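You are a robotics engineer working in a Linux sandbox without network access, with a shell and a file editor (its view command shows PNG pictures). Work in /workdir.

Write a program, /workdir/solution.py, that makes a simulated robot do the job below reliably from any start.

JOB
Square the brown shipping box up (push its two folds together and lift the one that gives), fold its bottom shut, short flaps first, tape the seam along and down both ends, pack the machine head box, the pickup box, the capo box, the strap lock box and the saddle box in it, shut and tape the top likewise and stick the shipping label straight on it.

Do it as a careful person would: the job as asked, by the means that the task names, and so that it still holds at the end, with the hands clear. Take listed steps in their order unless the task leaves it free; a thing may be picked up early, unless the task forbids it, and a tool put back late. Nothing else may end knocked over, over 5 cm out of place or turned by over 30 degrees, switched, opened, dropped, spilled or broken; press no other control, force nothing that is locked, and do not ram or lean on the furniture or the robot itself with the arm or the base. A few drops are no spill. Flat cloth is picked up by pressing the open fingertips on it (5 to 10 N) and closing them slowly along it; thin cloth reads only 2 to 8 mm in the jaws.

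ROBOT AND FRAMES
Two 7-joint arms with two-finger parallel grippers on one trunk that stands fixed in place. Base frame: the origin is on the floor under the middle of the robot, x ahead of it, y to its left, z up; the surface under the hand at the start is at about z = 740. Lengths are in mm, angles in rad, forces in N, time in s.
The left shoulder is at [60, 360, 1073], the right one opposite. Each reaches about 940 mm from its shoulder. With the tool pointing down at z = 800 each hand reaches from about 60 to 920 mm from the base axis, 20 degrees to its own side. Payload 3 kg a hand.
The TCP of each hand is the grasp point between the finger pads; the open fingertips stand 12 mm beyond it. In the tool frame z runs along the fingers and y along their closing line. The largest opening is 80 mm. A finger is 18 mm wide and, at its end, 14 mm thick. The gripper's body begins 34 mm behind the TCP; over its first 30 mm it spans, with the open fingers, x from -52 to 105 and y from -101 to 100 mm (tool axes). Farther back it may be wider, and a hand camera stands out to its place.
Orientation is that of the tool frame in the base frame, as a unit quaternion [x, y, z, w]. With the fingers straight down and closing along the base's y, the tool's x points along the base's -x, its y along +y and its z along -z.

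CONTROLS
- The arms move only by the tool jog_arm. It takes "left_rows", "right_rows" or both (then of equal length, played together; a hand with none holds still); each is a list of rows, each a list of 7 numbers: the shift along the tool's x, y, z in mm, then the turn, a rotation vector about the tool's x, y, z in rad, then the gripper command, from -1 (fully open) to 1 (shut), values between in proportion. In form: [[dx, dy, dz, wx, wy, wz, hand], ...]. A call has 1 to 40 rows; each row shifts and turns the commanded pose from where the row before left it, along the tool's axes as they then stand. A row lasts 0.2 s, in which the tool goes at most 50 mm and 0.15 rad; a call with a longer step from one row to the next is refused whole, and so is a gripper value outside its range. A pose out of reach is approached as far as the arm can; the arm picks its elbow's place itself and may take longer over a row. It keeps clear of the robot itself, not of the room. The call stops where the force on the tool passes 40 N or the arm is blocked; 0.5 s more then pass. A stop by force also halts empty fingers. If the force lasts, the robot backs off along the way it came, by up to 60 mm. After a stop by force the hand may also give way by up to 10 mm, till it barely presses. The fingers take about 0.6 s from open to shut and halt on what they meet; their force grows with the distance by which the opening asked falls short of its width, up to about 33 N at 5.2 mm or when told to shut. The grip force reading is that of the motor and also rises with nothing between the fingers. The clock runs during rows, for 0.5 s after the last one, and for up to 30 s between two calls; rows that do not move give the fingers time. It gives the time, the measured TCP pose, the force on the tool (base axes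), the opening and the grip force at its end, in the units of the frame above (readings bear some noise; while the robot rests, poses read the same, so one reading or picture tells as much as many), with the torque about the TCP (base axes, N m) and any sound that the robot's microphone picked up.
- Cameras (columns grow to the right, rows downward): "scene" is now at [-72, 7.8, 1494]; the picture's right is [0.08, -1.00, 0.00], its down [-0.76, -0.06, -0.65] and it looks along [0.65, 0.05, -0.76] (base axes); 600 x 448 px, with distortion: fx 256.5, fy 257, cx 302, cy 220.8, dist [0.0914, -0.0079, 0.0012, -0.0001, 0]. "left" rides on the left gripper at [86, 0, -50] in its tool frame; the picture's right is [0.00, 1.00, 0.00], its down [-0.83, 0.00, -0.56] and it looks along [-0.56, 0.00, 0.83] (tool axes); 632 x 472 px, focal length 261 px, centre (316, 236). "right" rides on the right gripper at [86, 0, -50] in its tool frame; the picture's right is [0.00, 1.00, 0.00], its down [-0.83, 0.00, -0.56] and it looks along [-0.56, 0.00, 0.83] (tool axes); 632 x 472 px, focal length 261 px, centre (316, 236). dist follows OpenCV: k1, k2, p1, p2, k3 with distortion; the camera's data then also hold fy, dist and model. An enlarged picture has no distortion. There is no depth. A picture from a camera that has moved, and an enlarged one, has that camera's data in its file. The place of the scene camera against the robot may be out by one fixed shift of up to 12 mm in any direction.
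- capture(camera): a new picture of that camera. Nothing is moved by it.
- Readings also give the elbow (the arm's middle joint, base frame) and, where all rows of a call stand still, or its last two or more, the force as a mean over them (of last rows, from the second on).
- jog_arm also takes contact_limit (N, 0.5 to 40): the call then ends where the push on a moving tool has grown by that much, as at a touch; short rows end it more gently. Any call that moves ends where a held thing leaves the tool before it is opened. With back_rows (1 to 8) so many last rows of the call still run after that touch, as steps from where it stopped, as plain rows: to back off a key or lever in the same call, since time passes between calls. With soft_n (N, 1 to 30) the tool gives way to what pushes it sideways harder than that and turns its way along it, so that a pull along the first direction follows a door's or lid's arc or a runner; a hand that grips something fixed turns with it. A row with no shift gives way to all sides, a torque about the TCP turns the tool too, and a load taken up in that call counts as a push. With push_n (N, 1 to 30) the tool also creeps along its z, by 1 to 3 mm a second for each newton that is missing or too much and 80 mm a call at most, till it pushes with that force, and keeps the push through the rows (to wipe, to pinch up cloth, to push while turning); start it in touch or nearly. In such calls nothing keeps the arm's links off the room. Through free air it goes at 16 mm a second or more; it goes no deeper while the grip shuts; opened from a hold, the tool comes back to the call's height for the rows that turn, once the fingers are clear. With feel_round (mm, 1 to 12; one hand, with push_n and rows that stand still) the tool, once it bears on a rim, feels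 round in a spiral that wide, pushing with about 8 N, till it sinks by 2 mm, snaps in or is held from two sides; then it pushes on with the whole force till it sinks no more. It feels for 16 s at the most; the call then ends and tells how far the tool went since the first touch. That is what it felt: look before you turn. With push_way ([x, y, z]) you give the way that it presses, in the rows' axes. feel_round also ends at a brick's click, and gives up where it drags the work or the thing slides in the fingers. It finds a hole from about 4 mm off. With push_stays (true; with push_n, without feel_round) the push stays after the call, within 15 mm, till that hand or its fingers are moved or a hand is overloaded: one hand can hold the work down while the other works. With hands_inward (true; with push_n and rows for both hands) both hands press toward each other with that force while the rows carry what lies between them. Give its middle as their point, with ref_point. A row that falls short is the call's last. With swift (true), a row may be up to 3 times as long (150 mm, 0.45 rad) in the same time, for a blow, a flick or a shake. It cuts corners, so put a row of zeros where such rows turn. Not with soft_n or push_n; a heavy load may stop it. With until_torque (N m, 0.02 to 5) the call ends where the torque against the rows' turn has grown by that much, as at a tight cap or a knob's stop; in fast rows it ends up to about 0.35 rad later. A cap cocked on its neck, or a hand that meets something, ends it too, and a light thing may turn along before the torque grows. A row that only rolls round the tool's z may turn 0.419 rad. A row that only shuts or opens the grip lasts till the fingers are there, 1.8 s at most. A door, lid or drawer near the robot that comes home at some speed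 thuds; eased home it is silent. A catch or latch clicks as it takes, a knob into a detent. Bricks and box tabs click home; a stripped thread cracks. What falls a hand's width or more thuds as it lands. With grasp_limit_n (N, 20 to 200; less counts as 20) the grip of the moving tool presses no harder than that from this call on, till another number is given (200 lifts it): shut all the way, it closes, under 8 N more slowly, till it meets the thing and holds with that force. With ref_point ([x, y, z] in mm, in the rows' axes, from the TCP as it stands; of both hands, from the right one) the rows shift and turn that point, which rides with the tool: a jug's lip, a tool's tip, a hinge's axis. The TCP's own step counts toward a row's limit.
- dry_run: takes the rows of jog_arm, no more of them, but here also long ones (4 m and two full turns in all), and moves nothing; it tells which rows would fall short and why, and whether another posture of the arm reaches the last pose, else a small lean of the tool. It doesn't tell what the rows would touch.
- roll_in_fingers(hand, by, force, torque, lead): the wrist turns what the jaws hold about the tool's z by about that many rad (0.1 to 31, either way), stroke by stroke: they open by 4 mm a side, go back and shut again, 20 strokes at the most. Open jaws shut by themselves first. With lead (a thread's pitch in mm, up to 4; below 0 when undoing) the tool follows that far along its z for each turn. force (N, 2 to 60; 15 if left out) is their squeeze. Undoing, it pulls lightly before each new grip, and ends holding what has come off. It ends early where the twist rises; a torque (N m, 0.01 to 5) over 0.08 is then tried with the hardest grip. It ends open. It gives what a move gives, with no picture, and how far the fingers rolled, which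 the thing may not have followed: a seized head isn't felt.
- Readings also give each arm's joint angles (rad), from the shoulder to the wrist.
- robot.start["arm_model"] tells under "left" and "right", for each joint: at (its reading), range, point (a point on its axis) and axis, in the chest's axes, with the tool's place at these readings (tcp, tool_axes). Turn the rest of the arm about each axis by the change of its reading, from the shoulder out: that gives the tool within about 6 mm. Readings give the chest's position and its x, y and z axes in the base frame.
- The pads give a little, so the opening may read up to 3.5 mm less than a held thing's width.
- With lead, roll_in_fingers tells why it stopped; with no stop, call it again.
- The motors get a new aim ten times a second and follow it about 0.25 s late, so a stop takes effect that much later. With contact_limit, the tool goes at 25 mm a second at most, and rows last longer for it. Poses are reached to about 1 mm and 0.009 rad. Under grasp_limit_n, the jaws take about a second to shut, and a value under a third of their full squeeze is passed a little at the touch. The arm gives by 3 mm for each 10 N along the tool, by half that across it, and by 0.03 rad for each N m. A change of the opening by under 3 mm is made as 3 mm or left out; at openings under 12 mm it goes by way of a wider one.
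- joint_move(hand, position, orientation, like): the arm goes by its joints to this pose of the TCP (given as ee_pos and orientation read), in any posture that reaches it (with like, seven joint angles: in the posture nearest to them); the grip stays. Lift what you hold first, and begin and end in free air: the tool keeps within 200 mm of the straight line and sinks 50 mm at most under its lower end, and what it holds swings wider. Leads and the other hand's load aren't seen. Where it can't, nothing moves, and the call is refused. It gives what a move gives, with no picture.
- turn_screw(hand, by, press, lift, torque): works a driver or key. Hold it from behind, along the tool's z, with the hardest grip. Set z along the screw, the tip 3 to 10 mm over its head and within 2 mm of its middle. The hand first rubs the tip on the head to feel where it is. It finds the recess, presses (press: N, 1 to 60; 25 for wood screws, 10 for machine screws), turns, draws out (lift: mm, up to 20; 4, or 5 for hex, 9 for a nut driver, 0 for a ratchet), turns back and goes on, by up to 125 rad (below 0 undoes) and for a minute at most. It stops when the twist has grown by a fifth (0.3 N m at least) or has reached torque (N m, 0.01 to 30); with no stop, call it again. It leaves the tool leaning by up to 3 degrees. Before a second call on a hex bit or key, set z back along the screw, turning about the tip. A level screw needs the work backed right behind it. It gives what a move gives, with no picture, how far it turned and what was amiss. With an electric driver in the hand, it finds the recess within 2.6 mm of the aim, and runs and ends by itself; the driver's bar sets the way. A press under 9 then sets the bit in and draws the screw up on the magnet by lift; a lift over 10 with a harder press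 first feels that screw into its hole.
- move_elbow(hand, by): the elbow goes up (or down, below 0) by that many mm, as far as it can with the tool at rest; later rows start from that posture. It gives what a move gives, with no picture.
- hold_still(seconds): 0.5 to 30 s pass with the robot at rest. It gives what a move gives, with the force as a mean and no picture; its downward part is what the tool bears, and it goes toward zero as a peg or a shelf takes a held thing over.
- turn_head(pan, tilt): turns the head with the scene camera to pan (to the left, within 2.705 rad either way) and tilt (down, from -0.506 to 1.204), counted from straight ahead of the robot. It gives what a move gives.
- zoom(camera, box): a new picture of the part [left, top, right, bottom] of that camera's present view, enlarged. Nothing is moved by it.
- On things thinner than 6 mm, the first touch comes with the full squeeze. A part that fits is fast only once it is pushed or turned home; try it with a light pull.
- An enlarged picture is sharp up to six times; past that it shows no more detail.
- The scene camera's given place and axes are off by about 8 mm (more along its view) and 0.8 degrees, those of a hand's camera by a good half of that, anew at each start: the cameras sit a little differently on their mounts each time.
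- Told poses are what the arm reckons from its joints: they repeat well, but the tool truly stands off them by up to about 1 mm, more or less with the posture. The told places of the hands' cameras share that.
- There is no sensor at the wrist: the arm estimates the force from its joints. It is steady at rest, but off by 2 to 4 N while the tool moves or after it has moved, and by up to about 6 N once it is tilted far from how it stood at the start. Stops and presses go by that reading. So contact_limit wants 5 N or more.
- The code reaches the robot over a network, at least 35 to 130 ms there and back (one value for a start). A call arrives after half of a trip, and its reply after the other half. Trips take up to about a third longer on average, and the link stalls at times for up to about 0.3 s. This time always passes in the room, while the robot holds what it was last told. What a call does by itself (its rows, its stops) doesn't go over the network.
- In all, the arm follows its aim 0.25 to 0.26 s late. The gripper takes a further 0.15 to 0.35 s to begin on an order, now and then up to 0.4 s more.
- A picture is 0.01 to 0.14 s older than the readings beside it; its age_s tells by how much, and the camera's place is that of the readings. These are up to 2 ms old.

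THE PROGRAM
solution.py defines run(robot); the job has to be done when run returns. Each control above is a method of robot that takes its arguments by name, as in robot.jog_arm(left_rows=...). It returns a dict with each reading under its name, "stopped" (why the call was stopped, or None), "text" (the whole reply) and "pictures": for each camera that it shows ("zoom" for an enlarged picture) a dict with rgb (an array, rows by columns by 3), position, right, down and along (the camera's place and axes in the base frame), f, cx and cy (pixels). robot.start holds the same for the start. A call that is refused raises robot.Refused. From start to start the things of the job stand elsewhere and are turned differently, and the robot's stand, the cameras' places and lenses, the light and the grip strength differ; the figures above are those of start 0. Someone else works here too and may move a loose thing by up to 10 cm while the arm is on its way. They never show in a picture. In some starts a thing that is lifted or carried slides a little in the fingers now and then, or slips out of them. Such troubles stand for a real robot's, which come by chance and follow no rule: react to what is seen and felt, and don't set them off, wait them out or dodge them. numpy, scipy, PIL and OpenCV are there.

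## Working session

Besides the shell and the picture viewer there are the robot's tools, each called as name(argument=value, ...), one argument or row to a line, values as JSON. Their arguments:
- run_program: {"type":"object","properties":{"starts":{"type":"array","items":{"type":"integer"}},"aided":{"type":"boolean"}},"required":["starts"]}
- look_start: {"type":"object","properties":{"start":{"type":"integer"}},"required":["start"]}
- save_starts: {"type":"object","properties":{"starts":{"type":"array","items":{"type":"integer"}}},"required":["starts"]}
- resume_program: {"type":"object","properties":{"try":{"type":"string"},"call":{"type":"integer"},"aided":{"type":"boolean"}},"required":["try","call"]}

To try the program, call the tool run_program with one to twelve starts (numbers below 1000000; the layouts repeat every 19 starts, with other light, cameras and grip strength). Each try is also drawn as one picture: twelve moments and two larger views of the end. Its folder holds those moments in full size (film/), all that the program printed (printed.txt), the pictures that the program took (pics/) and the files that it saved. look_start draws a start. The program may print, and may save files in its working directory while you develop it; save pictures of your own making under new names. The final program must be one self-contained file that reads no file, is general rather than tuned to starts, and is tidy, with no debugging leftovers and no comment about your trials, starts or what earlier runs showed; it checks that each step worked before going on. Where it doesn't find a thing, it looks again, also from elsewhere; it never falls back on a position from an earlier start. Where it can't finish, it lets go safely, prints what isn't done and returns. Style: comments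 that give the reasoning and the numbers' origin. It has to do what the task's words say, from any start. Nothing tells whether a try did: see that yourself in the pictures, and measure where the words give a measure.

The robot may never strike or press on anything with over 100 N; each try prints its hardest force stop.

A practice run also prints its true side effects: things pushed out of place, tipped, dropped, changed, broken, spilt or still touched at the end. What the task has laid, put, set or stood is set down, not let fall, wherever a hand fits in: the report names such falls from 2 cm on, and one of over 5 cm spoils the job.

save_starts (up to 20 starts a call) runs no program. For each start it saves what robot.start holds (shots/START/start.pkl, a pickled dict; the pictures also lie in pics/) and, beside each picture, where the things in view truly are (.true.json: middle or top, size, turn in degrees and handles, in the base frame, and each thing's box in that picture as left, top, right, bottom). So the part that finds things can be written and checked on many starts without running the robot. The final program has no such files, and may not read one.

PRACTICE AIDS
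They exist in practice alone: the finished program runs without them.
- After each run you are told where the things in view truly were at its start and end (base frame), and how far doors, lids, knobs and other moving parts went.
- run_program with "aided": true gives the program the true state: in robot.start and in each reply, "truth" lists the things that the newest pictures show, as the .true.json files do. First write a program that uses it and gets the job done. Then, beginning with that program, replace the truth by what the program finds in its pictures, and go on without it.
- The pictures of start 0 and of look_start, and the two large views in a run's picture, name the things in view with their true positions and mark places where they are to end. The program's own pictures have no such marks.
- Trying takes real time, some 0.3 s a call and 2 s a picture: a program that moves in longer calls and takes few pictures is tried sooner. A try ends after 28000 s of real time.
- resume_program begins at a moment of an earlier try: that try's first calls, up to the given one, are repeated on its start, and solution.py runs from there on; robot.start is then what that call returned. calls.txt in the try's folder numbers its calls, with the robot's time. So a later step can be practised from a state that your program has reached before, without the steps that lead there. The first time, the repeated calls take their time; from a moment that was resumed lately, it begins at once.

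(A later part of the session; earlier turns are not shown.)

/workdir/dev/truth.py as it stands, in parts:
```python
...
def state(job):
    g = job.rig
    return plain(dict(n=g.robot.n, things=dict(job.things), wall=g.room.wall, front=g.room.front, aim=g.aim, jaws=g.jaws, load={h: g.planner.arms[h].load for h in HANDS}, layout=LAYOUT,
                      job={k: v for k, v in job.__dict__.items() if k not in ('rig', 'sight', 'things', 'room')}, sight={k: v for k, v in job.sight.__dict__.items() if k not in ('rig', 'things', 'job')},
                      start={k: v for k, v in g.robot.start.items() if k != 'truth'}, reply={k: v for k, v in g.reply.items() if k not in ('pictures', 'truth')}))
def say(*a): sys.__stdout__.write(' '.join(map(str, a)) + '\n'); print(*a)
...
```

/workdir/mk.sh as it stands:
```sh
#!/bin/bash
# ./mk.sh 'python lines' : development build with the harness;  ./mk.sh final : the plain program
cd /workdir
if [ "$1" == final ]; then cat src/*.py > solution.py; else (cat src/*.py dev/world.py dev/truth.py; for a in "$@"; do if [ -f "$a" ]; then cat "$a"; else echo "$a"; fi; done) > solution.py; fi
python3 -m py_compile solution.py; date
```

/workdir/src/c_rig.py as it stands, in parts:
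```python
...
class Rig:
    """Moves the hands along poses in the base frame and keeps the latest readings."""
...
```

```bash
cd /workdir && awk '$1>=225 && $1<=400 {printf "%s:%d:%s ", $1,$2,substr($4,1,3)}' runs/122_start1019/calls.txt; echo; cat dev/truth.py | head -150
```

```text
225:386:zoo 226:386:zoo 227:387:zoo 228:387:zoo 229:387:zoo 230:389:mov 231:392:jog 232:395:jog 233:396:jog 234:398:jog 235:405:jog 236:406:jog 237:407:jog 238:408:jog 239:409:jog 240:411:jog 241:412:jog 242:417:hol 243:419:jog 244:421:joi 245:423:joi 246:426:joi 247:428:joi 248:430:joi 249:432:jog 250:435:jog 251:437:jog 252:439:jog 253:440:joi 254:442:joi 255:444:joi 256:444:zoo 257:445:zoo 258:445:zoo 259:445:zoo 260:446:zoo 261:446:zoo 262:446:zoo 263:447:zoo 264:470:joi 265:472:joi 266:474:joi 267:475:mov 268:475:zoo 269:475:zoo 270:475:zoo 271:477:jog 272:479:jog 273:481:jog 274:483:jog 275:492:joi 276:493:joi 277:495:joi 278:497:joi 279:498:mov 280:500:joi 281:502:joi 282:502:zoo 283:502:zoo 284:503:zoo 285:503:zoo 286:503:zoo 287:504:mov 288:505:mov 289:509:jog 290:512:jog 291:513:jog 292:515:jog 293:521:jog 294:522:jog 295:523:jog 296:524:jog 297:525:jog 298:528:jog 299:529:jog 300:533:hol 301:535:jog 302:536:joi 303:538:joi 304:540:joi 305:541:joi 306:542:joi 307:544:joi 308:546:jog 309:549:jog 310:551:jog 311:553:jog 312:554:joi 313:556:joi 314:558:joi 315:558:zoo 316:559:zoo 317:559:zoo 318:559:zoo 319:560:zoo 320:560:zoo 321:560:zoo 322:561:zoo 323:584:joi 324:586:joi 325:588:joi 326:589:mov 327:589:zoo 328:589:zoo 329:589:zoo 330:591:jog 331:593:jog 332:595:jog 333:597:jog 334:601:joi 335:604:joi 336:606:joi 337:607:mov 338:609:joi 339:611:joi 340:611:zoo 341:611:zoo 342:612:zoo 343:612:zoo 344:612:zoo 345:613:mov 346:614:mov 347:618:jog 348:621:jog 349:622:jog 350:624:jog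 351:630:jog 352:631:jog 353:632:jog 354:633:jog 355:634:jog 356:637:jog 357:638:jog 358:643:hol 359:645:jog 360:646:joi 361:648:joi 362:650:joi 363:653:joi 364:653:mov 365:655:jog 366:658:jog 367:659:jog 368:661:jog 369:663:joi 370:665:joi 371:668:joi 372:668:zoo 373:668:zoo 374:668:zoo 375:669:zoo 376:669:zoo 377:670:zoo 378:670:zoo 379:670:zoo 380:694:joi 381:696:joi 382:698:joi 383:699:mov 384:699:zoo 385:699:zoo 386:699:zoo 387:701:jog 388:703:jog 389:705:jog 390:707:jog 391:710:joi 392:712:joi 393:714:joi 394:716:joi 395:717:mov 396:719:joi 397:720:joi 398:721:zoo 399:721:zoo 400:722:zoo 

# ---- development: aided harness
import copy, sys, re
FROM = None      # (run folder, step) to resume from
UNTIL = 99; SKIP = ()
SAVE = True
TRUTH = {}
def tline():
    out = []
    for n, t in TRUTH.items():
        if n == 'brown shipping box': out.append('BOX %s y%s t%s' % (t['centre'], t['yaw'], t['tilt']))
        elif n.startswith('brown shipping box ') and 'now' in t and 'back wall' not in n and abs(t['now']) > 1.5: out.append(''.join(w[0] for w in n.split()[3:]) + ':%g' % t['now'])
    return ' '.join(sorted(out))
REPLAY = None    # (run, call): feed that run's replies up to the call
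def run_dir(run): return glob.glob('/workdir/runs/%03d_start%s' % (run if isinstance(run, tuple) else (run, '*')))[0]
def packed(r):
    if isinstance(r, str): return r
    return dict(r, pictures={c: dict(p, rgb=cv2.imencode('.png', np.ascontiguousarray(p['rgb']))[1].tobytes()) for c, p in r.get('pictures', {}).items()})
def unpack(r):
    if isinstance(r, str): return r
    return dict(r, pictures={c: dict(p, rgb=cv2.imdecode(np.frombuffer(p['rgb'], np.uint8), 1)) for c, p in r.get('pictures', {}).items()})
def read_log(run):
    out = {}
    with open(run_dir(run) + '/log.pkl', 'rb') as f:
        while True:
            try: n, name, r, *_ = pickle.load(f)
            except EOFError: return out
            out[n] = (name, r)
class Spy:
    def __init__(s, robot, n=0): s.robot = robot; s.start = robot.start; s.Refused = robot.Refused; s.n = n; s.last = robot.start; s.log = open('log.pkl', 'wb'); s.old = {n: x for n, x in read_log(REPLAY[0]).items() if n <= REPLAY[1]} if REPLAY else {}
    def __getattr__(s, name):
        f = getattr(s.robot, name)
        def call(**kw):
            if s.n + 1 in s.old:
                was, r = s.old[s.n + 1]; assert was == name, ('replay differs', s.n + 1, was, name); r = unpack(r)
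            else:
                try: r = f(**kw)
                except s.Refused as e: r = str(e)
            s.n += 1; pickle.dump((s.n, name, packed(r), kw), s.log); s.log.flush()
            if isinstance(r, str): print('   REFUSED', name, r[:200]); raise s.Refused(r)
            for t in r.get('truth', []): TRUTH[t['name']] = t
            if 'left_joint angles' in r:
                s.last = r
                extra = [l for l in r['text'].split('\n') if l and not (l.split(':')[0] in r and l.startswith(('left', 'right', 'clock', 'chest', 'head', 'stops so far', 'hardest press')))]
                if extra: print('   NOTE #%d' % s.n, name, [e[:200] for e in extra])
                if name == 'move_elbow': print('   elbow #%d' % s.n, kw, r[kw['hand'] + '_joint angles'], r[kw['hand'] + '_elbow'], r[kw['hand'] + '_contact_force'])
                if name == 'joint_move':
                    d = np.abs(np.array(r[kw['hand'] + '_joint angles']) - kw['like']).max()
                    if d > 0.1: print('   posture off by %.2f' % d)
            return r
        return call
def plain(x):
    if isinstance(x, SmallBox): return {'__box': tuple(x)}
    if isinstance(x, Solid): return {'__solid': dict(x.__dict__)}
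    if isinstance(x, Unknown): return {'__unknown': dict(x.__dict__)}
    if isinstance(x, dict): return {k: plain(v) for k, v in x.items()}
    if isinstance(x, (list, tuple)): return type(x)(plain(v) for v in x)
    return x
def rich(x):
    if isinstance(x, dict) and '__box' in x: return SmallBox(*x['__box'])
    if isinstance(x, dict) and '__unknown' in x: u = Unknown((), ()); u.__dict__.update(x['__unknown']); return u
    if isinstance(x, dict) and '__solid' in x: d = x['__solid']; return Solid(d['pose'][0], d['half'], d['colour'], d['pose'][1], d['round'], d.get('vague', False))
    if isinstance(x, dict): return {k: rich(v) for k, v in x.items()}
    if isinstance(x, (list, tuple)): return type(x)(rich(v) for v in x)
    return x
def true_carton(pose, shear, lying):
    """(pose, shear) of the carton by the truth, in the frame nearest to the expected one"""
    t = TRUTH.get('brown shipping box'); w = TRUTH.get('brown shipping box left wall', {}).get('now'); b = TRUTH.get('brown shipping box back wall', {}).get('now')
    if w is None and b is not None: w = 180 - b
    if t is None: return None
    if lying: return compose(spot([*t['centre'][:2], TABLE], t['yaw']), spot((-115, 0, 0))), w or shear
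    h = heading(pose[1][:, 0]); yaw = h + wrap(t['yaw'] - h, 180); R = rot(Z, yaw)
    s = shear if w is None else min((w, 180 - w), key=lambda a: abs(a - shear) + (0 if a == w else 0.01))
    if w is not None and abs(w - 90) < 15: s = w if (t['centre'][2] > 830) else 180 - w
    c = np.array([*t['centre'][:2], TABLE]); d = R @ (HALF_SHORT * rot(Z, s) @ X + BOARD / 2 * Y)
    return (min((c + d, c - d), key=lambda p: np.linalg.norm(p - pose[0])), R), s
def pack_view(v): return dict(rgb=cv2.imencode('.png', v.raw)[1].tobytes(), pic=v.pic, balls=v.balls, camera=v.camera, error=v.error.values.copy(), mat=v.mat)
_View = View.__init__; SHOWN = []
def view_init(v, camera, picture, error, mat, balls):
    _View(v, camera, picture, error, mat, balls); v.raw = np.ascontiguousarray(picture['rgb']); v.pic = {k: x for k, x in picture.items() if k != 'rgb'}; v.mat = mat
    SHOWN.append(v)
View.__init__ = view_init
def record(sight, kind, name, **more):
    g = sight.rig
    if SAVE: pickle.dump(plain(dict(kind=kind, name=name, views=[pack_view(v) for v in SHOWN], things=dict(sight.things), truth=dict(TRUTH), call=g.robot.n, **more)), open('look_%04d.pkl' % g.robot.n, 'wb'))
def versus(name, pose, solids, shear=None):
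    if name == CARTON:
        got = true_carton(pose, shear or JOB.shear, corners(pose, solids)[:, 2].max() < TABLE + 185 and pose[0][2] < TABLE + 1 and abs(corners(ORIGIN, solids).mean(0)[0]) > 50); new = got and got[0]
    else: new = true_pose(name, TRUTH)
    if new is None: return 'no truth'
    c = corners(ORIGIN, solids).mean(0) * [1, 1, 0]
    return 'ERR %s %.1f' % (local(pose, place(new, c))[:2] - c[:2], wrap(heading(new[1][:, 0]) - heading(pose[1][:, 0]), 180 if name in GOODS else 360))
_look, _held, _survey = Sight.look, Sight.held, Sight.survey
def told_look(s, name, *a, **k):
    before = s.things[name]; TRUTH.clear(); SHOWN.clear(); t0 = time.time(); m = _look(s, name, *a, **k); quiet = sys._getframe(1).f_code.co_name == 'look_round'
    if quiet and (not m or apart(before[0], m.pose())[0] < 6): return m
    record(s, 'look', name, before=before)
    if not m: print('   look #%d %s UNSEEN %s' % (s.rig.robot.n, name, [v.camera for v in SHOWN])); return m
    print('   look #%d %s %s share %.2f of %.0f moved %s %.1f' % (s.rig.robot.n, name, ''.join(v.camera[0] for v in SHOWN), m.share(), m.shown, local(before[0], m.pose()[0])[:2], wrap(heading(m.pose()[1][:, 0]) - heading(before[0][1][:, 0]))),
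          m.values[6:] if len(m.values) > 6 else '', versus(name, m.pose(), m.solids(), m.values[6] if len(m.values) == 7 else None), tline() if name == CARTON else '', '%.0fs' % (time.time() - t0))
    return m
def told_held(s, name, hand, solids, grip):
    TRUTH.clear(); SHOWN.clear(); new = _held(s, name, hand, solids, grip); tool = s.rig.pose(hand); pose = compose(tool, inverse(new))
    record(s, 'held', name, tool=tool, grip=grip, solids=solids); t = TRUTH.get('red tape gun' if name == TAPE_GUN else name); d = compose(grip, inverse(new))
    print('   held #%d' % s.rig.robot.n, name, 'UNSEEN' if new is grip else ('shift %s turn %s' % (d[0], np.degrees(turn_between(np.eye(3), d[1])))), 'ERR %s' % (local(pose, t['centre']) - ([-141.5, 50.5, 0] if name == TAPE_GUN else solids[0].pose[0])) if t else '')
    return new
_fit = fit
def fit(views, models, *a, **k):
    if len(models) > 2: JOB.sight.models = models
    return _fit(views, models, *a, **k)
def told_survey(s):
    JOB.sight.models = []; _survey(s); TRUTH.update(layout_things(LAYOUT))
    say('survey', ' '.join('%s %s (%.2f)' % (m.name[:4], '%d %d %.1f' % (*m.pose()[0][:2], heading(m.pose()[1][:, 0])) if m.name in (BENCH, LEAFLET) else versus(m.name, m.pose(), m.solids())[4:], m.share()) for m in s.models)); del s.models
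    print({c: e.values for c, e in s.errors.items()})
Sight.look, Sight.held, Sight.survey = told_look, told_held, told_survey
def which_layout(start):
    m = re.search(r'start(\d+)', os.getcwd())
    if m: return int(m.group(1)) % 19
    return min(range(19), key=lambda n: np.linalg.norm(np.array(pickle.load(open('/workdir/shots/%d/start.pkl' % n, 'rb'))['right_ee_pos']) - start['right_ee_pos']))
_move = Rig.move; TRACE = [True]; PEEK = [False]
def peek(g, tag=''):
    TRUTH.clear(); g.robot.capture(camera='scene'); print('      peek #%d' % g.robot.n, tag, tline())
def traced(g, paths, *a, **k):
    try: return _move(g, paths, *a, **k)
    finally:
        if TRACE[0]:
            fr = sys._getframe(1); tag = fr.f_code.co_name
            while fr.f_code.co_name in ('grip', 'take', 'press', 'go', 'along_wall', 'ready', '<genexpr>'): fr = fr.f_back
            r = g.reply; src = SOURCE[fr.f_lineno - 1].strip().replace('rig.', '')[:34]
            print('  %4.0f #%d %-34s' % (r['clock'], g.robot.n, src), ' | '.join('%s F%s d%s T%.2f w%.1f' % (h[0], g.force(h), g.pose(h)[0] - g.aim[h][0], np.array(r.get(h + '_torque', [0, 0, 0])) @ JOB.things[CARTON][0][1][:, 1] if CARTON in JOB.things else 0, g.opening(h)) for h in HANDS if h in paths or np.linalg.norm(g.force(h)) > 5))
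            if PEEK[0] and tag not in ('press', 'grip'): peek(g)
Rig.move = traced
_select = Rig.select
def told(g, plans, *a, **k):
    r = _select(g, plans, *a, **k)
    if sys._getframe(1).f_code.co_name == 'ready': print('   plan', r[1], '%.1f' % r[0])
    return r
Rig.select = told
SOURCE = open('solution.py').read().split('\n') if os.path.exists('solution.py') else []
def state(job):
    g = job.rig
    return plain(dict(n=g.robot.n, things=dict(job.things), wall=g.room.wall, front=g.room.front, aim=g.aim, jaws=g.jaws, load={h: g.planner.arms[h].load for h in HANDS}, layout=LAYOUT,
                      job={k: v for k, v in job.__dict__.items() if k not in ('rig', 'sight', 'things', 'room')}, sight={k: v for k, v in job.sight.__dict__.items() if k not in ('rig', 'things', 'job')},
                      start={k: v for k, v in g.robot.start.items() if k != 'truth'}, reply={k: v for k, v in g.reply.items() if k not in ('pictures', 'truth')}))
def say(*a): sys.__stdout__.write(' '.join(map(str, a)) + '\n'); print(*a)
def make(robot):
    global LAYOUT, JOB
    sys.stdout = open('trace.txt', 'w', buffering=1)
    spy = Spy(robot); first = 0
    if FROM:
```

View /workdir/runs/122_start1019/film.png

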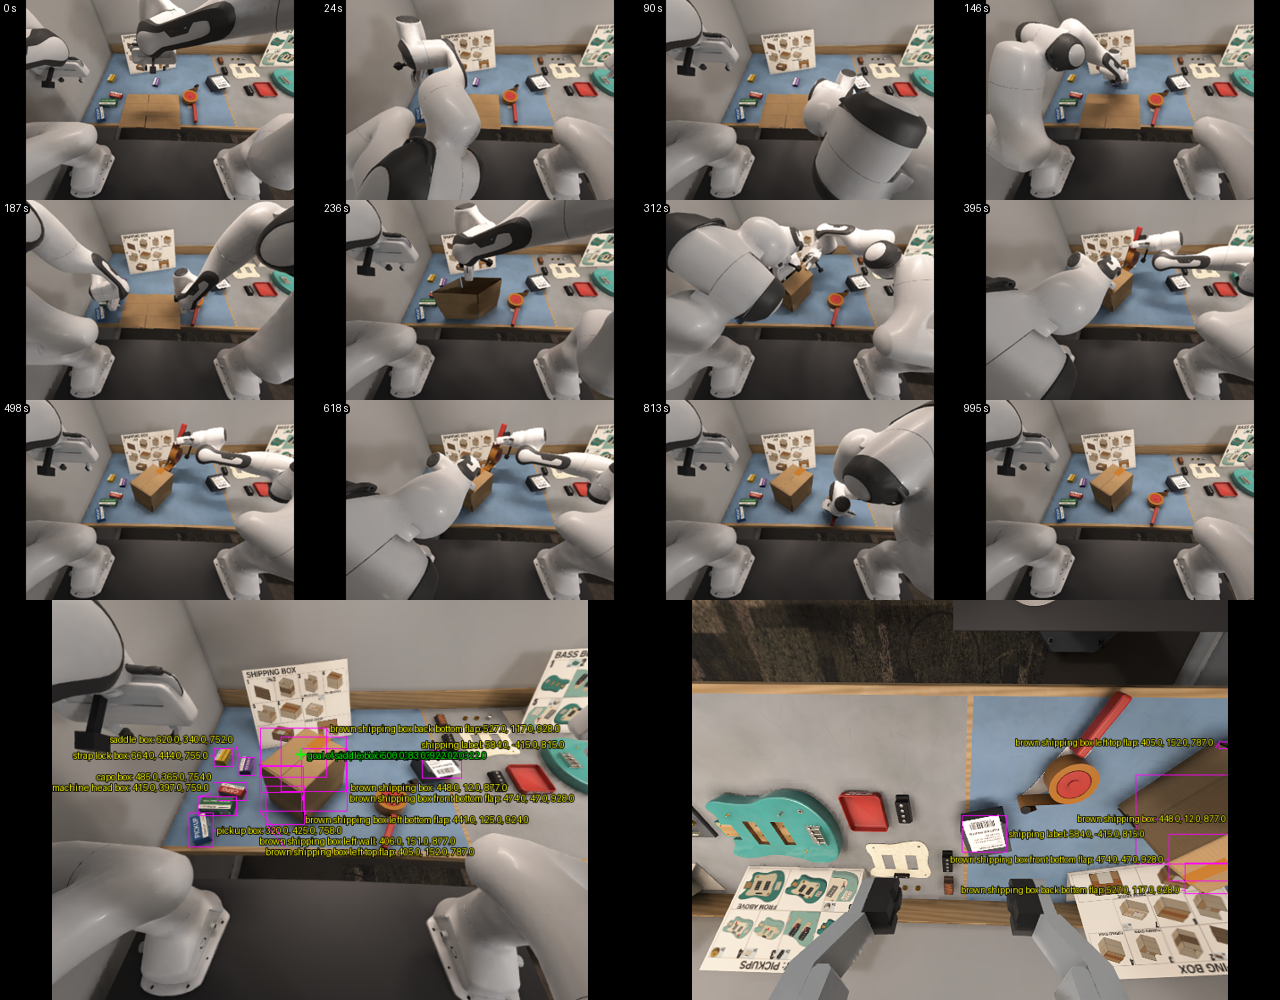

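```bash
cd /workdir && sed -n 150,260p dev/truth.py; grep -n "HOLDS" -B3 -A3 src/f_moves.py | head -80; sed -n '/^def holding(/,/^def [a-z_]*(.*taping/p' src/f_moves.py | head -120
```

```text
    if FROM:
        st = rich(pickle.load(open(run_dir(FROM[0]) + '/step_%02d.pkl' % FROM[1], 'rb'))); first = FROM[1]; LAYOUT = st['layout']
        spy.start = st['start']; spy.n = st['n']
    else: LAYOUT = which_layout(robot.start)
    JOB = job = Job(spy); g = job.rig
    if FROM:
        job.things.update(st['things']); g.room.wall, g.room.front, g.aim, g.jaws, g.reply = st['wall'], st['front'], st['aim'], st['jaws'], st['reply']
        for h in HANDS: g.planner.arms[h].load = st['load'][h]; g.planner.arms[h].opening = g.opening(h)
        job.__dict__.update(st['job']); job.sight.__dict__.update(st['sight'])
        if job.gun_place is None: job.gun_place = job.where(TAPE_GUN)
        print('resumed at clock', robot.start.get('clock'), 'saved', g.reply['clock'])
    return job, first
def before(job, i): pass
_print = print
def run(robot):
    global print
    job, first = make(robot); t0 = time.time()
    def print(*a):
        _print(*a)
        if isinstance(a[0], str) and a[0].startswith(('Could not', 'The label')): sys.__stdout__.write('#%d %s\n' % (job.rig.robot.n, a[0][:200]))
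    for i, step in enumerate(job.steps()):
        if i < first or i in SKIP: continue
        pickle.dump(state(job), open('step_%02d.pkl' % i, 'wb'))
        if i > UNTIL: break
        print('== step %d at call %d, clock %.0f, real %.0f: %s' % (i, job.rig.robot.n, job.rig.reply['clock'], time.time() - t0, step[0])); before(job, i)
        if not job.do(*step): say('FAILED step', i); break
    peek(job.rig, 'end')
def holding(rim):
    """Holds both long flaps down near the end where the taping finishes; the camera hangs beyond them.

    The arm gives by 0.4 mm for each N, so the hand bears down with about 22 N.
    """
    return [{"left": [holder(rim, -66, 0, height) for height in heights]} for heights in ([90], [10, -9])]


def holding_aside(rim, x, lean):
    """Once the tape has caught both flaps, the left hand holds the carton from the far side of the gun's way."""
    return [Afresh(left=[holder(rim, x, 100, 60, Y, lean)]),
            {"left": [holder(rim, x, 66, height, Y, lean) for height in (10, -9)]}]


# The hand on the gun's handle, 4 mm clear of the roll. The pads alone cannot bear the gun's nose; at
# this pitch the handle's end comes to lie under the hand's block.
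GUN_GRIP = (np.array([-184.0, 33.0, -4.0]), rot(Y, -26) @ frame(-Z, X))
SAGGED_GRIP = compose(inverse((np.array([1.5, 0, 5.0]), rot(Y, -2.0))), GUN_GRIP)   # as measured once it is lifted
GUN_BALLS = ((0, 0, 0, 30), (-105.5, 59, 0, 62), (-46, 25, 0, 38), (-236, 33, 0, 20), (-281, 33, 0, 20))
HANDLE_WIDTH = 22.0
# Degrees that the handle has turned for each mm by which it prises the jaws open: the pads bear over 15 mm.
PRISING = 3.6

# The gun's rakes at which only the roller meets the first wall and the second, and at which the blade meets that.
NEAR_RAKE, FAR_RAKE, CUT_RAKE = 28, -76, -39
# The leaflet shows the tape half of the way down the end walls. It is pressed on at these depths; the roller
# sinks by a few mm more as the jaws give.
TAPE_STOPS = (10, 29, 47)
# The tape sticks from about 4 N on. These overlaps make 10 N on the top, and on a wall 7 N or what the jaws bear.
NEAR_GIVE, TOP_GIVE, FAR_GIVE = 11.0, 4.0, 8.0


def taping(rim, grip):
    """Runs the gun up the carton's right end, along the seam and down its left end, and cuts the tape.

    The roller goes round the edges with a few mm to spare, as it would jam on the boards' steps.
    rake is the nose's lead over the handle.
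    """
    high = rim + BOARD

    def gun(point, rake):
        return compose((np.array(point), rot(Y, rake) @ np.column_stack([-Z, X, -Y])), grip)

    def edge(end, angle, out, rake):
        return gun([end * END, 0, high] + (ROLLER + out) * slope(angle), rake)

    def wall(end, down, out, rake):
        return gun([end * (END + ROLLER + out), 0, high - down], rake)

    def seam(x, out, rake):
        return gun([x, 0, high + ROLLER + out], rake)

    top, middle, low = TAPE_STOPS
    phases = [[wall(1, low, 40, NEAR_RAKE)],
              [wall(1, low, 6, NEAR_RAKE), wall(1, low, -NEAR_GIVE, NEAR_RAKE)],
              *([wall(1, down, -NEAR_GIVE, NEAR_RAKE)] for down in (middle, top)),
              [edge(1, 20, -3, 23), edge(1, 45, 2, 16), edge(1, 70, 4, 10), edge(1, 90, 4, 5), seam(END - 14, 4, -4)],
              [seam(END - 60, -TOP_GIVE, -4)],
              [seam(0, -TOP_GIVE, -20), seam(15 - END, -TOP_GIVE, -35), seam(4 - END, -TOP_GIVE, -40)],
              [edge(-1, 110, 0, -46), edge(-1, 135, 2, 0.8 * FAR_RAKE), edge(-1, 160, 2, 0.9 * FAR_RAKE),
               wall(-1, 5, 0, FAR_RAKE), wall(-1, top, -FAR_GIVE, FAR_RAKE)],
              *([wall(-1, down, -FAR_GIVE, FAR_RAKE)] for down in (middle, low)),
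              [wall(-1, low, -7, -50), wall(-1, low, -4, CUT_RAKE)],
              [wall(-1, low, 50, CUT_RAKE)]]
    return [{"right": poses} for poses in phases]


def fetching_gun(grip):
    return [{"right": [shifted(grip, up * Z)]} for up in (130, 40, 0, 140)]


def dragging_gun(goal, along, pitch, side):
    """Drags the gun over the mat to goal, by whatever part of its handle the hand can get at."""
    grip = (np.array([along, 33.0, -2.0]), rot(Y, pitch) @ frame(-Z, side * X))
    there = compose(goal, grip)
    return [{"right": [shifted(pose, up * Z)]}
            for pose, up in ((grip, 130), (grip, 40), (grip, 0), (there, 0), (there, 130))]


def flipping(yaw):
    """Clamps the carton's long walls between the open fingertips and turns it end over end.

    The fingertips only have friction within 8 degrees of square to the wall. So they first close pitched,
    at a yaw to the carton at which both arms reach, and it slides into line between them. They then clamp
    as near the open end as the hands' cameras allow, so that the wrists clear the bench when it is over.
    """
    low, high = 109.0, BOTTOM_RIM + BOARD
    askew = (SIDE + 56 * abs(sin(yaw))) / cos(yaw) - SIDE   # the open fingertips reach 56 to either side

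    def pair(angle, gap, up, pitch=7):
        roll, pitch = rot(Y, angle), pitch * cos(angle) * abs(cos(angle))
        centre = (END * sin(angle) + max(low * cos(angle), (low - high) * cos(angle)) + up) * Z
        return [compose(spot((0, 0, 0), yaw),
                        tool_at(centre + out * (SIDE + gap + FINGER_HALF_WIDTH * abs(sin(pitch))),
                                roll @ frame(-cos(pitch) * out - sin(pitch) * Z, -Z), TIP * Z)) for out in (Y, -Y)]

    return [both([pair(0, askew + 22, 70, 25)]), both([pair(0, askew + 10, 20, 25)]),
            both([pair(0, -1.5, 20, 25), pair(0, 5, 20, 25)]), both([pair(0, 5, 0)]), both([pair(0, -5, 0)]),
            both([pair(angle, -5, 14) for angle in steps(0, 180, 8)]), both([pair(180, -5, -1)]),
            both([pair(180, 10, -1), pair(180, 22, 50)])]


def goods_grip(box, side, pitch=0.0):
    """The hand across a small box's width, towards the end that will face the carton's wall.

    In the carton the hand has to keep 28 off the seam. So it takes a large box 45 from that end, and a small
    one 16 off its middle, which then lies on the pile whichever way round the hand is. The TCP is level with
    the box's top: only so shallow a grip keeps the wrist above the carton's flaps.
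    """
    length, _, height, _ = box
    return (np.array([-side * (length / 2 - 45 if length > 90 else 16), 0, height - abs(pitch) / 8]),
            rot(Y, pitch) @ frame(-Z, side * X))


def goods_jaws(box):
    return min(80, box.width + 30)


def picking(hand, grip, yaw=0.0):
    """Comes down on a small box, or sets it down. At a yaw, the box only swings partly into line."""
```

```bash
cd /workdir && awk '$1>=215 && $1<=470 {printf "%s:%s ", $1,substr($4,1,3)}' runs/122_start1018/calls.txt; echo; cat dev/fake.py | sed -n 1,100p | cut -c1-330
```

```text
215:zoo 216:joi 217:joi 218:joi 219:joi 220:joi 221:joi 222:jog 223:zoo 224:zoo 225:zoo 226:jog 227:jog 228:jog 229:jog 230:hol 231:joi 232:joi 233:joi 234:zoo 235:zoo 236:zoo 237:zoo 238:zoo 239:zoo 240:zoo 241:zoo 242:joi 243:joi 244:joi 245:mov 246:jog 247:zoo 248:zoo 249:zoo 250:jog 251:jog 252:jog 253:jog 254:joi 255:joi 256:joi 257:joi 258:joi 259:joi 260:joi 261:mov 262:joi 263:joi 264:mov 265:zoo 266:zoo 267:zoo 268:zoo 269:zoo 270:mov 271:jog 272:jog 273:jog 274:jog 275:jog 276:jog 277:jog 278:jog 279:jog 280:jog 281:jog 282:hol 283:jog 284:joi 285:joi 286:joi 287:joi 288:joi 289:mov 290:jog 291:jog 292:jog 293:jog 294:joi 295:joi 296:joi 297:zoo 298:zoo 299:zoo 300:zoo 301:zoo 302:zoo 303:zoo 304:zoo 305:joi 306:joi 307:joi 308:mov 309:zoo 310:zoo 311:zoo 312:jog 313:jog 314:jog 315:jog 316:joi 317:joi 318:joi 319:joi 320:joi 321:mov 322:joi 323:joi 324:mov 325:zoo 326:zoo 327:zoo 328:zoo 329:zoo 330:mov 331:jog 332:jog 333:jog 334:jog 335:jog 336:jog 337:jog 338:jog 339:jog 340:jog 341:jog 342:hol 343:jog 344:joi 345:joi 346:joi 347:joi 348:joi 349:mov 350:jog 351:jog 352:jog 353:jog 354:joi 355:joi 356:joi 357:zoo 358:zoo 359:zoo 360:zoo 361:zoo 362:zoo 363:zoo 364:zoo 365:joi 366:joi 367:joi 368:mov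 369:zoo 370:zoo 371:zoo 372:jog 373:jog 374:jog 375:jog 376:joi 377:joi 378:joi 379:joi 380:joi 381:mov 382:joi 383:joi 384:mov 385:zoo 386:zoo 387:zoo 388:zoo 389:zoo 390:mov 391:mov 392:jog 393:jog 394:jog 395:jog 396:jog 397:jog 398:jog 399:jog 400:jog 401:jog 402:jog 403:hol 404:jog 405:joi 406:joi 407:joi 408:joi 409:joi 410:mov 411:jog 412:jog 413:jog 414:jog 415:joi 416:joi 417:joi 418:joi 419:zoo 420:zoo 421:zoo 422:zoo 423:zoo 424:zoo 425:zoo 426:zoo 427:joi 428:joi 429:joi 430:mov 431:zoo 432:zoo 433:zoo 434:jog 435:jog 436:jog 437:jog 438:joi 439:joi 440:joi 441:joi 442:joi 443:mov 444:joi 445:joi 446:mov 447:zoo 448:zoo 449:zoo 450:zoo 451:zoo 452:mov 453:jog 454:jog 455:jog 456:jog 457:jog 458:jog 459:jog 460:jog 461:jog 462:jog 463:jog 464:joi 465:joi 466:joi 467:joi 468:jog 469:jog 470:jog 
"""offline kinematic check: python3 dev/fake.py layouts [first_step last_step] [-v]"""
import sys, glob, os
os.environ['OMP_NUM_THREADS'] = os.environ['OPENBLAS_NUM_THREADS'] = '1'
for f in sorted(glob.glob('/workdir/src/*.py')) + ['/workdir/dev/world.py']: exec(compile(open(f).read(), f, 'exec'))
class Fake:
    class Refused(Exception): pass
    def __init__(s, n):
        s.start = pickle.load(open('/workdir/shots/%d/start.pkl' % n, 'rb')); s.n = n; s.clock = 0
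        s.arms = {h: Arm(s.start['arm_model'][h], np.array(s.start['chest position'])) for h in HANDS}
        s.q = {h: np.array(s.start[h + '_joint angles']) for h in HANDS}; s.w = {h: 80. for h in HANDS}; s.inhand = {h: 0 for h in HANDS}
        s.aim = {h: s.arms[h].pose(s.q[h]) for h in HANDS}; s.start = dict(s.start, **s.reply())
    def reply(s):
        r = {'heard': 'rip snap' if any(f.function == 'dab_till' and f.frame.f_locals['sound'] == 'snap' for f in __import__('inspect').stack(0)) else 'rip', 'stopped': None, 'clock': s.clock, 'text': ''}
        for h in HANDS:
            p, R = s.arms[h].pose(s.q[h]); r.update({h + '_ee_pos': p, h + '_orientation': Rotation.from_matrix(R).as_quat(), h + '_contact_force': np.zeros(3), h + '_grip_width': s.w[h] or 0.4, h + '_joint angles': s.q[h]})
        return r
    def jog_arm(s, **kw):
        t = 0
        for h in HANDS:
            poses = []
            for row in kw.get(h + '_rows', []):
                s.aim[h] = compose(s.aim[h], (np.array(row[:3]), Rotation.from_rotvec(row[3:6]).as_matrix())); poses.append(s.aim[h]); s.w[h] = max((1 - row[6]) * 40, s.inhand[h])
                if s.w[h] > s.inhand[h]: s.inhand[h] = 0
            if poses: s.q[h] = s.arms[h].follow(s.q[h][None], poses)[0][0, -1]; t = max(t, sum(max(0.2, np.linalg.norm(r[:3]) / 25 * ('contact_limit' in kw)) for r in kw[h + '_rows']))
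        s.clock += t + 0.6; return s.reply()
    def joint_move(s, hand, position, orientation, like):
        s.clock += 1 + 1.5 * np.abs(s.q[hand] - like).max(); s.aim[hand] = (np.array(position), Rotation.from_quat(orientation).as_matrix())
        s.q[hand] = s.arms[hand].follow(np.array(like)[None], [s.aim[hand]])[0][0, -1]; return s.reply()
    def move_elbow(s, hand, by):
        arm = s.arms[hand]; z = lambda Q: (arm.frames(Q)[0][:, 2] @ arm.points[3] + arm.frames(Q)[1][:, 2])[:, 2]; q = s.q[hand][None]
        Q = arm.follow(q + np.outer(np.arange(-.5, .5, .05), arm.elbow_way(q, s.aim[hand])), [s.aim[hand]])[0][:, 0]; s.q[hand] = Q[np.abs(z(Q) - z(q) - by).argmin()]; LOG.append('E%d' % by); return s.reply()
    def hold_still(s, seconds): s.clock += seconds; return s.reply()
def _take(g, widths, squeeze=200):
    g.robot.inhand.update(widths); g.grip({h: 0 for h in widths}); return True
def _press(g, hand, way, force, most):
    gone = most - 10; g.move({hand: [shifted(g.aim[hand], gone * way)]}); g.robot.clock += 5; return gone
Rig.take, Rig.press = _take, _press
def _look(s, name, shape=None, guesses=((),), **kw):
    if shape: s.things[name] = (s.things[name][0], shape(*guesses[0]))
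    return Model(name, s.things[name][0], None, guesses[0])
Sight.survey = lambda s: (fill_room(s.rig.room, s.rig.robot.n), s.rig.park()); Sight.look = _look; Sight.held = lambda s, name, hand, solids, grip: grip
LOG = []; _choose = Planner.choose; _select = Rig.select; VERB = '-v' in sys.argv
def choose(P, *a, **k): r = _choose(P, *a, **k); P.spares.append(r[0]); return r
def select(g, plans, jaws, touch=(), stay=(), **kw):
    g.planner.spares = []; sp, key, tracks = _select(g, plans, jaws, touch=touch, stay=stay, **kw)
    if QUIET: return sp, key, tracks
    if tracks is None: LOG.append('NONE')
    elif sp < 0.2 or len(g.planner.spares) > 1: LOG.append('%.1f%s' % (sp, ('#%d' % list(plans).index(key)) * (len(plans) > 1)))
    if sp < 0 and VERB:
        for k in ([key] if tracks is not None else list(plans)[:4]): LOG.append('\n   %s' % (k,)); why(g, plans[k], touch, stay, jaws, lambda x: LOG.append('\n' + x))
        LOG.append('\n')
    return sp, key, tracks
QUIET = []; _wp = Job.work_place; _ra = Job.reserve_at; _res = Job.reserve; _sd = Job.set_down; _pg = Job.drag_gun; TRIED = []
def reserve(j, *a):
    QUIET.append(0)
    try: return _res(j, *a)
    finally: QUIET.pop()
def reserve_at(j, *a): TRIED.append(0); return _ra(j, *a)
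def work_place(j, rim):
    TRIED.clear(); p, r = _wp(j, rim); LOG.append('W(%d,%d,%d)n%d:%.1f' % (*p[0][:2], heading(p[1][:, 0]), len(TRIED), r) if p else 'W-none'); return p, r
def set_down(j): name, hand = j.held[:2]; _sd(j); LOG.append('<%s %s -> %d,%d>' % (name[:4], hand[0], *j.where(name)[0][:2]))
def drag_gun(j, goal): a = j.where(TAPE_GUN); _pg(j, goal); LOG.append('<gun %s %d>' % ((place(goal, [-141.5, 50.5, 0]) - place(a, [-141.5, 50.5, 0]))[:2].round(), heading(goal[1][:, 0]) - heading(a[1][:, 0])))
Job.work_place, Job.reserve_at, Job.reserve, Job.set_down, Job.drag_gun = work_place, reserve_at, reserve, set_down, drag_gun
Planner.choose, Rig.select, Planner.spares = choose, select, []
import signal, collections
PROF = collections.Counter()
def sample(sig, fr):
    names = []
    while fr:
        if fr.f_code.co_filename.endswith(('g_job.py', 'c_rig.py')) and fr.f_code.co_name[0] != '<': names.append(fr.f_code.co_name)
        fr = fr.f_back
    PROF['>'.join(n for n in names[::-1] if n not in ('reserve', 'reserves', 'select'))] += 1
    if time.time() - t0 > LIMIT: raise Failed('TIMEOUT')
LIMIT = 400; import atexit; atexit.register(lambda: signal.setitimer(signal.ITIMER_REAL, 0))
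if __name__ == '__main__':
    signal.signal(signal.SIGALRM, sample); signal.setitimer(signal.ITIMER_REAL, 1, 1)
    args = [a for a in sys.argv[1:] if a[0] != '-']
    for a in sys.argv[1:]:
        if a.startswith('-x'): exec(a[2:])
    for n in (range(19) if args[0] == 'all' else eval('[%s]' % args[0])):
        t0 = time.time(); robot = Fake(n); job = Job(robot); out = []
        for i, (what, method, *a) in enumerate(job.steps()):
            if len(args) > 1 and i > int(args[1]): break
            LOG.clear()
            try: method(*a)
            except Failed as e: out.append('[%d %s FAILED %s]' % (i, ' '.join(LOG), e)); break
            if LOG: out.append('[%d %s]' % (i, ' '.join(LOG)))
        print('L%d' % n, ' '.join(out), 'clock %.0f cpu %.0f' % (robot.clock, time.time() - t0), [x for x in PROF.most_common(3) if x[1] > 15] or '', flush=True); PROF.clear()
```

```bash
cd /workdir && grep -n "HOLDS =" -B3 -A2 src/*.py; sed -n '/^def holder(/,/^def holding(/p' src/f_moves.py; sed -n '/^def why/,/^def /p' dev/world.py | cut -c1-400; sed -n '/^class Arm/,/^class Solid/p' src/b_arm.py
cat > /tmp/t.py <<'EOF'
_ready = Rig.ready
def dumping(g, plans, jaws, touch=(), stay=()):
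    if not stay or not JOB.held: return _ready(g, plans, jaws, touch, stay)
    L = sys._getframe(1).f_locals
    pickle.dump(dict(state(JOB), carton=L['carton'], grip=L['grip'], hold=L['hold'], rim=L['rim']), open('mid_%04d.pkl' % g.robot.n, 'wb'))
    try: return _ready(g, plans, jaws, touch, stay)
    except Failed as e: say('MID', g.robot.n, e); raise KeyboardInterrupt
Rig.ready = dumping
_run = run
def run(robot):
    try: _run(robot)
    except KeyboardInterrupt: pass
EOF
./mk.sh 'UNTIL=6' /tmp/t.py
```

```text
src/g_job.py-10-AMPLE = 0.15          # a reserve of the arms that leaves room for the carton to be a few mm off
src/g_job.py-11-WORK_RADIUS = 250.0   # how far from the carton's middle the hands come down as low as a small box
src/g_job.py-12-OPENED = 15.0         # the angle between the walls at which a finger fits under the upper flap
src/g_job.py:13:HOLDS = ((0, 40), (-40, 40), (40, 40), (0, 30), (0, 55))   # where, and at what lean, the carton is held aside
src/g_job.py-14-PIN_LEANS = (50, 45, 55, 40)   # of the hand that pins the label
src/g_job.py-15-
def holder(rim, x, y, height, outward=-X, lean=30):
    """The left hand's open fingers on the shut flaps; it leans outward, away from the other hand."""
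    R = frame(-sin(lean) * outward - cos(lean) * Z, outward)
    return tool_at((x, y, rim + BOARD + height), R, TIP_EDGE * [-1, 1, 1])


def folding_long(rim, side):
    """Hooks the far long flap while the right hand holds the near one, then presses both flat.

    The pads bear little twist, so this is done close to the holding hand. Left alone, the flaps
    spring back about half way.
    """
    def at(y, height):
        return holder(rim, 56, y, height, lean=15)

    def hook(angle, off=BOARD, up=0.0):
        _, y, z = on_flap(np.array([0, HALF_SHORT, -BOARD]), Y, angle, 75, off)
        return at(y - 40, z + up)

    return [Afresh(left=[hook(0, 16, 50)]), {"left": [hook(0, 16)]},
            {"left": [hook(angle) for angle in steps(0, 46, 8)] + [at(0, 26)]},
            {"right": [end_grip(rim, 58, side, 55)]},
            {"left": [at(0, 8), at(0, -6)]}, {"left": [at(0, 90)]}]


def holding(rim):
def why(rig, phases, touch=(), stay=(), jaws=None, log=print, shared=None):
    P = rig.planner; paths = chain(phases); now = {h: q if h in stay or h in paths else PARKED[h] for h, q in rig.joints().items()}
    for h in HANDS: P.arms[h].opening = (jaws or {}).get(h, rig.opening(h))
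    ends = np.cumsum([len(next(iter(p.values()))) for p in phases]); ph = lambda leg: int(np.searchsorted(ends, leg))
    dense, legs = densify({h: [p[0]] + list(p) for h, p in paths.items()}, 30, 0.12); best = {}
    for h in paths:
        arm = P.arms[h]; Q = now[h][None] if h in stay else arm.postures(dense[h][0], now[h], P.rng)
        if not len(Q): log('     %s first pose unreachable %s' % (h, dense[h][0][0])); continue
        T, res = arm.follow(Q, dense[h]); cl = np.array([P.clearance(h, t, touch).min() for t in T])
        i = int(np.argmax(np.minimum(res, cl / ARM_GAP - 1))); t = T[i]; c, r, link = arm.balls(t); k = int(np.argmin(P.clearance(h, t, touch)))
        bonus = 15. * (link >= 7); parts = {}
        def note(n, gp, ok): gp = np.where(ok, gp + bonus, 999); parts[n] = (gp.min(), link[gp.argmin()])
        note('bench', c[k, :, 2] - TABLE - r, (link >= 2) & (link < 8)); note('wall', (c[k] - rig.room.wall[0]) @ rig.room.wall[1] - r, link >= 2)
        for n, (pose, solids) in rig.room.things.items(): note(n, np.min([s.gaps(local(pose, c[k])) for s in solids], axis=0) - r, (link >= 2) & ((link < 5) | (n not in touch)))
        n = min(parts, key=parts.get); m = np.minimum(t - arm.low, arm.high - t); j = np.unravel_index(m.argmin(), m.shape)
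        log('     %s res %.1f (j%d %.2f ph%d) clear %.0f ph%d [%s %.0f link%d] q0 %s' % (h[0], res[i], j[1] + 1, m.min(), ph(legs[j[0]]), cl[i], ph(legs[k]), n, *parts[n], np.round(t[0], 1)))
        joins = next(k for k, p in enumerate(phases) if h in p); t = t.copy(); t[[ph(l) < joins for l in legs]] = now[h]; best[h] = t
    m = ball_gap(*[x for h in HANDS for x in P.shape(h, best.get(h, np.tile(now[h], (len(legs), 1))), True)]); m[[ph(l) >= (shared or 99) for l in legs]] = 999; k = int(m.argmin())
    B = [P.arms[h].balls(best.get(h, np.tile(now[h], (len(legs), 1)))[k:k + 1]) for h in HANDS]; D = np.linalg.norm(B[0][0][0][:, None] - B[1][0][0], axis=2) - B[0][1][:, None] - B[1][1]; a, b = np.unravel_index(D.argmin(), D.shape)
    log('     mutual %.0f ph%d links %d %d at %s' % (m.min(), ph(legs[k]), B[0][2][a], B[1][2][b], B[0][0][0][a].round()))
    if os.environ.get('DRAW'): draw(rig, {h: best.get(h, np.tile(now[h], (len(legs), 1)))[k] for h in HANDS})
def draw(rig, q, out='/tmp/m.png'):
class Arm:
    """Kinematics of one arm for many postures at once, and its shape as a set of balls."""

    def __init__(self, model, chest):
        self.at = np.array(model["at"])
        self.low, self.high = np.array(model["range"]).T
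        self.points = np.array(model["point"]) + chest
        self.axes = np.array([unit(a) for a in model["axis"]])
        self.tool = (np.array(model["tcp"]) + chest,
                     Rotation.from_matrix(np.array(model["tool_axes"]).T).as_matrix())
        self.cross = np.array([np.cross(np.eye(3), a) for a in self.axes])
        shoulder, upper, elbow, wrist = self.points[[0, 2, 3, 4]]
        fore = self.axes[4] * np.sign(self.axes[4] @ (wrist - elbow))
        links = [(0, shoulder - 150 * Z, 75), (0, shoulder - 270 * Z, 90),
                 (1, shoulder + 0.45 * (upper - shoulder), 65), (2, shoulder + 0.8 * (upper - shoulder), 65),
                 (3, wrist - 300 * fore, 65), (4, wrist - 215 * fore, 62), (5, wrist, 51),
                 (5, place(self.tool, [0, 0, -232]), 52), (5, place(self.tool, [0, 0, -185]), 50),
                 (6, place(self.tool, [0, 0, -135]), 47)]
        for side in (-1, 1):   # the joints' drums, and the forearm's bridge, taken on both sides
            links += [(1, shoulder + 70 * side * self.axes[1], 66), (2, elbow + 55 * side * self.axes[3], 60),
                      (4, wrist - 125 * fore + 60 * side * self.axes[5], 48),
                      (4, wrist + 70 * side * self.axes[5], 51), (6, place(self.tool, [0, 68 * side, -130]), 26)]
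        self.links = sorted(links, key=lambda ball: ball[0])
        self.opening = 80.0
        self.load = []   # balls (x, y, z, radius in tool axes) round what the hand holds
        self.served = self.at[None]   # postures that have served for a plan; some are too rare to be drawn twice
        self.shunned = np.zeros((0, 7))   # and those that have just let one down

    def frames(self, Q):
        """Each link's motion from the model's posture, as turns (n, 7, 3, 3) and shifts (n, 7, 3)."""
        angle = (Q - self.at)[..., None, None]
        own = np.eye(3) + np.sin(angle) * self.cross + (1 - np.cos(angle)) * (self.cross @ self.cross)
        own_shift = self.points - np.einsum("njab,jb->nja", own, self.points)
        turns, shifts = own.copy(), own_shift.copy()
        for j in range(1, 7):
            turns[:, j] = turns[:, j - 1] @ own[:, j]
            shifts[:, j] = shifts[:, j - 1] + np.einsum("nab,nb->na", turns[:, j - 1], own_shift[:, j])
        return turns, shifts

    def pose(self, q):
        turns, shifts = self.frames(np.asarray(q)[None])
        return compose((shifts[0, 6], turns[0, 6]), self.tool)

    def elbow(self, q):
        turns, shifts = self.frames(q[None])
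        return turns[0, 2] @ self.points[3] + shifts[0, 2]

    def step_to(self, Q, pose, damping=1e-5):
        """One least-motion step of the postures Q towards a pose; also their misses and transposed Jacobians."""
        turns, shifts = self.frames(Q)
        p, R = turns[:, 6] @ self.tool[0] + shifts[:, 6], turns[:, 6] @ self.tool[1]
        axes = np.einsum("njab,jb->nja", turns, self.axes)
        points = np.einsum("njab,jb->nja", turns, self.points) + shifts
        Jt = np.concatenate([np.cross(axes, p[:, None] - points) / 1000, axes], axis=2)
        error = np.hstack([(pose[0] - p) / 1000, Rotation.from_matrix(pose[1] @ R.transpose(0, 2, 1)).as_rotvec()])
        dq = (Jt @ np.linalg.solve(Jt.transpose(0, 2, 1) @ Jt + damping * np.eye(6), error[..., None]))[..., 0]
        dq *= np.minimum(1, 0.5 / (np.abs(dq).max(axis=1, keepdims=True) + 1e-9))
        return Q + dq, np.linalg.norm(error, axis=1), Jt

    def postures(self, pose, near, rng):
        """A spread of postures that reach a pose: random ones drawn to it, then their neighbours."""
        Q = np.vstack([near, self.served[np.argsort(self.step_to(self.served, pose)[1])[:12]],
                       near + rng.normal(0, 0.5, (30, 7)), rng.uniform(self.low, self.high, (220, 7))])
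        for rounds in (35, 12):
            for _ in range(rounds):
                Q, off, _ = self.step_to(np.clip(Q, self.low + JOINT_MARGIN, self.high - JOINT_MARGIN), pose, 1e-3)
            Q = Q[(off < 2e-3) & np.all(np.abs(Q[:, None] - self.shunned).max(axis=2) > 0.25, axis=1)]
            Q = Q[~np.tril(np.abs(Q[:, None] - Q).max(axis=2) < 0.1, -1).any(axis=1)]
            if rounds == 12 or not len(Q):
                return Q
            Q = np.vstack([Q] + [Q + rng.normal(0, 0.35, Q.shape) for _ in range(4)])

    def follow(self, Q, poses):
        """The postures (n, t, 7) in which the controller would take the tool through the poses.

        Also gives each one's reserve: under 0 it nears a joint's limit, or a singular posture, at which the
        least difference sends the arm another way; at -1 it meets them.
        """
        track, reserve = [], np.full(len(Q), 9.0)
        for pose in poses:
            before = Q
            for _ in range(3):
                Q, off, Jt = self.step_to(Q, pose)
            # The tool's least speed for 1 rad/s of the joints.
            ease = np.sqrt(np.abs(np.linalg.eigvalsh(Jt.transpose(0, 2, 1) @ Jt)[:, 0]))
            # With its bridge rolled towards the upper arm, the forearm folds up 0.16 rad less.
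            margin = np.minimum(np.minimum(Q - self.low, self.high - Q).min(axis=1),
                                self.high[3] + 0.16 * np.sin(Q[:, 4]) - Q[:, 3])
            reserve = np.minimum.reduce([reserve, margin / JOINT_MARGIN - 1, (2e-3 - off) * 2e3,
                                         (0.42 - np.abs(Q - before).max(axis=1)) * 8, (Q[:, 3] - 0.6) * 4,
                                         ease / 0.04 - 1])
            track.append(Q)
        return np.stack(track, axis=1), reserve

    def elbow_way(self, Q, pose):
        """The joints' motion that swings the elbow and leaves the tool at its pose."""
        return np.linalg.svd(self.step_to(Q, pose)[2])[0][..., -1]

    def steadiness(self, tracks, poses):
        """The tracks' reserves if the path is 7 mm off, and if a joint move leaves the elbow a little elsewhere.

        Near a singular posture they may fork, or run into it.
        """
        offs = np.repeat(7 * np.vstack([np.eye(3), -np.eye(3), np.zeros((2, 3))]), len(tracks), axis=0)
        elbow = 0.15 * self.elbow_way(tracks[:, 0], poses[0])
        others, reserve = self.follow(np.vstack([tracks[:, 0] + way * elbow for way in (0, 0, 0, 0, 0, 0, 1, -1)]),
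                                      [(p + offs, R) for p, R in poses])
        fork = np.abs(others.reshape(8, *tracks.shape) - tracks)[:6].max(axis=(0, 2, 3))
        return 2 - fork / 0.2, reserve.reshape(8, -1)[6:].min(axis=0)

    def balls(self, Q, loaded=True):
        """Centres (n, k, 3), radii and link numbers of the balls; 7 is the hand, 8 its fingers and load."""
        fingers = [(0, side * (self.opening / 2 + out), z, radius)
                   for side in (-1, 1) for out, z, radius in ((7, 2, 11), (12, -20, 14))]
        rows = (self.links + [(7, place(self.tool, b[:3]), b[3]) for b in HAND_BALLS]
                + [(8, place(self.tool, b[:3]), b[3]) for b in fingers + self.load * loaded])
        link = np.array([row[0] for row in rows])
        turns, shifts = self.frames(Q)
        own = np.minimum(link, 6)
        centres = np.einsum("nkab,kb->nka", turns[:, own], np.array([row[1] for row in rows])) + shifts[:, own]
        return centres, np.array([row[2] for row in rows], float), link


def ball_gap(a, ra, b, rb):
    """The least gap between two sets of balls, for each of n moments."""
    square = ((a * a).sum(-1)[:, :, None] + (b * b).sum(-1)[:, None] - 2 * a @ b.transpose(0, 2, 1))
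    return (np.sqrt(np.maximum(square, 0)) - ra[:, None] - rb).min(axis=(1, 2))


CORNERS = np.array([(i, j, k) for i in (-1, 1) for j in (-1, 1) for k in (-1, 1)], float)


class Solid:
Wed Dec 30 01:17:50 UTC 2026
```

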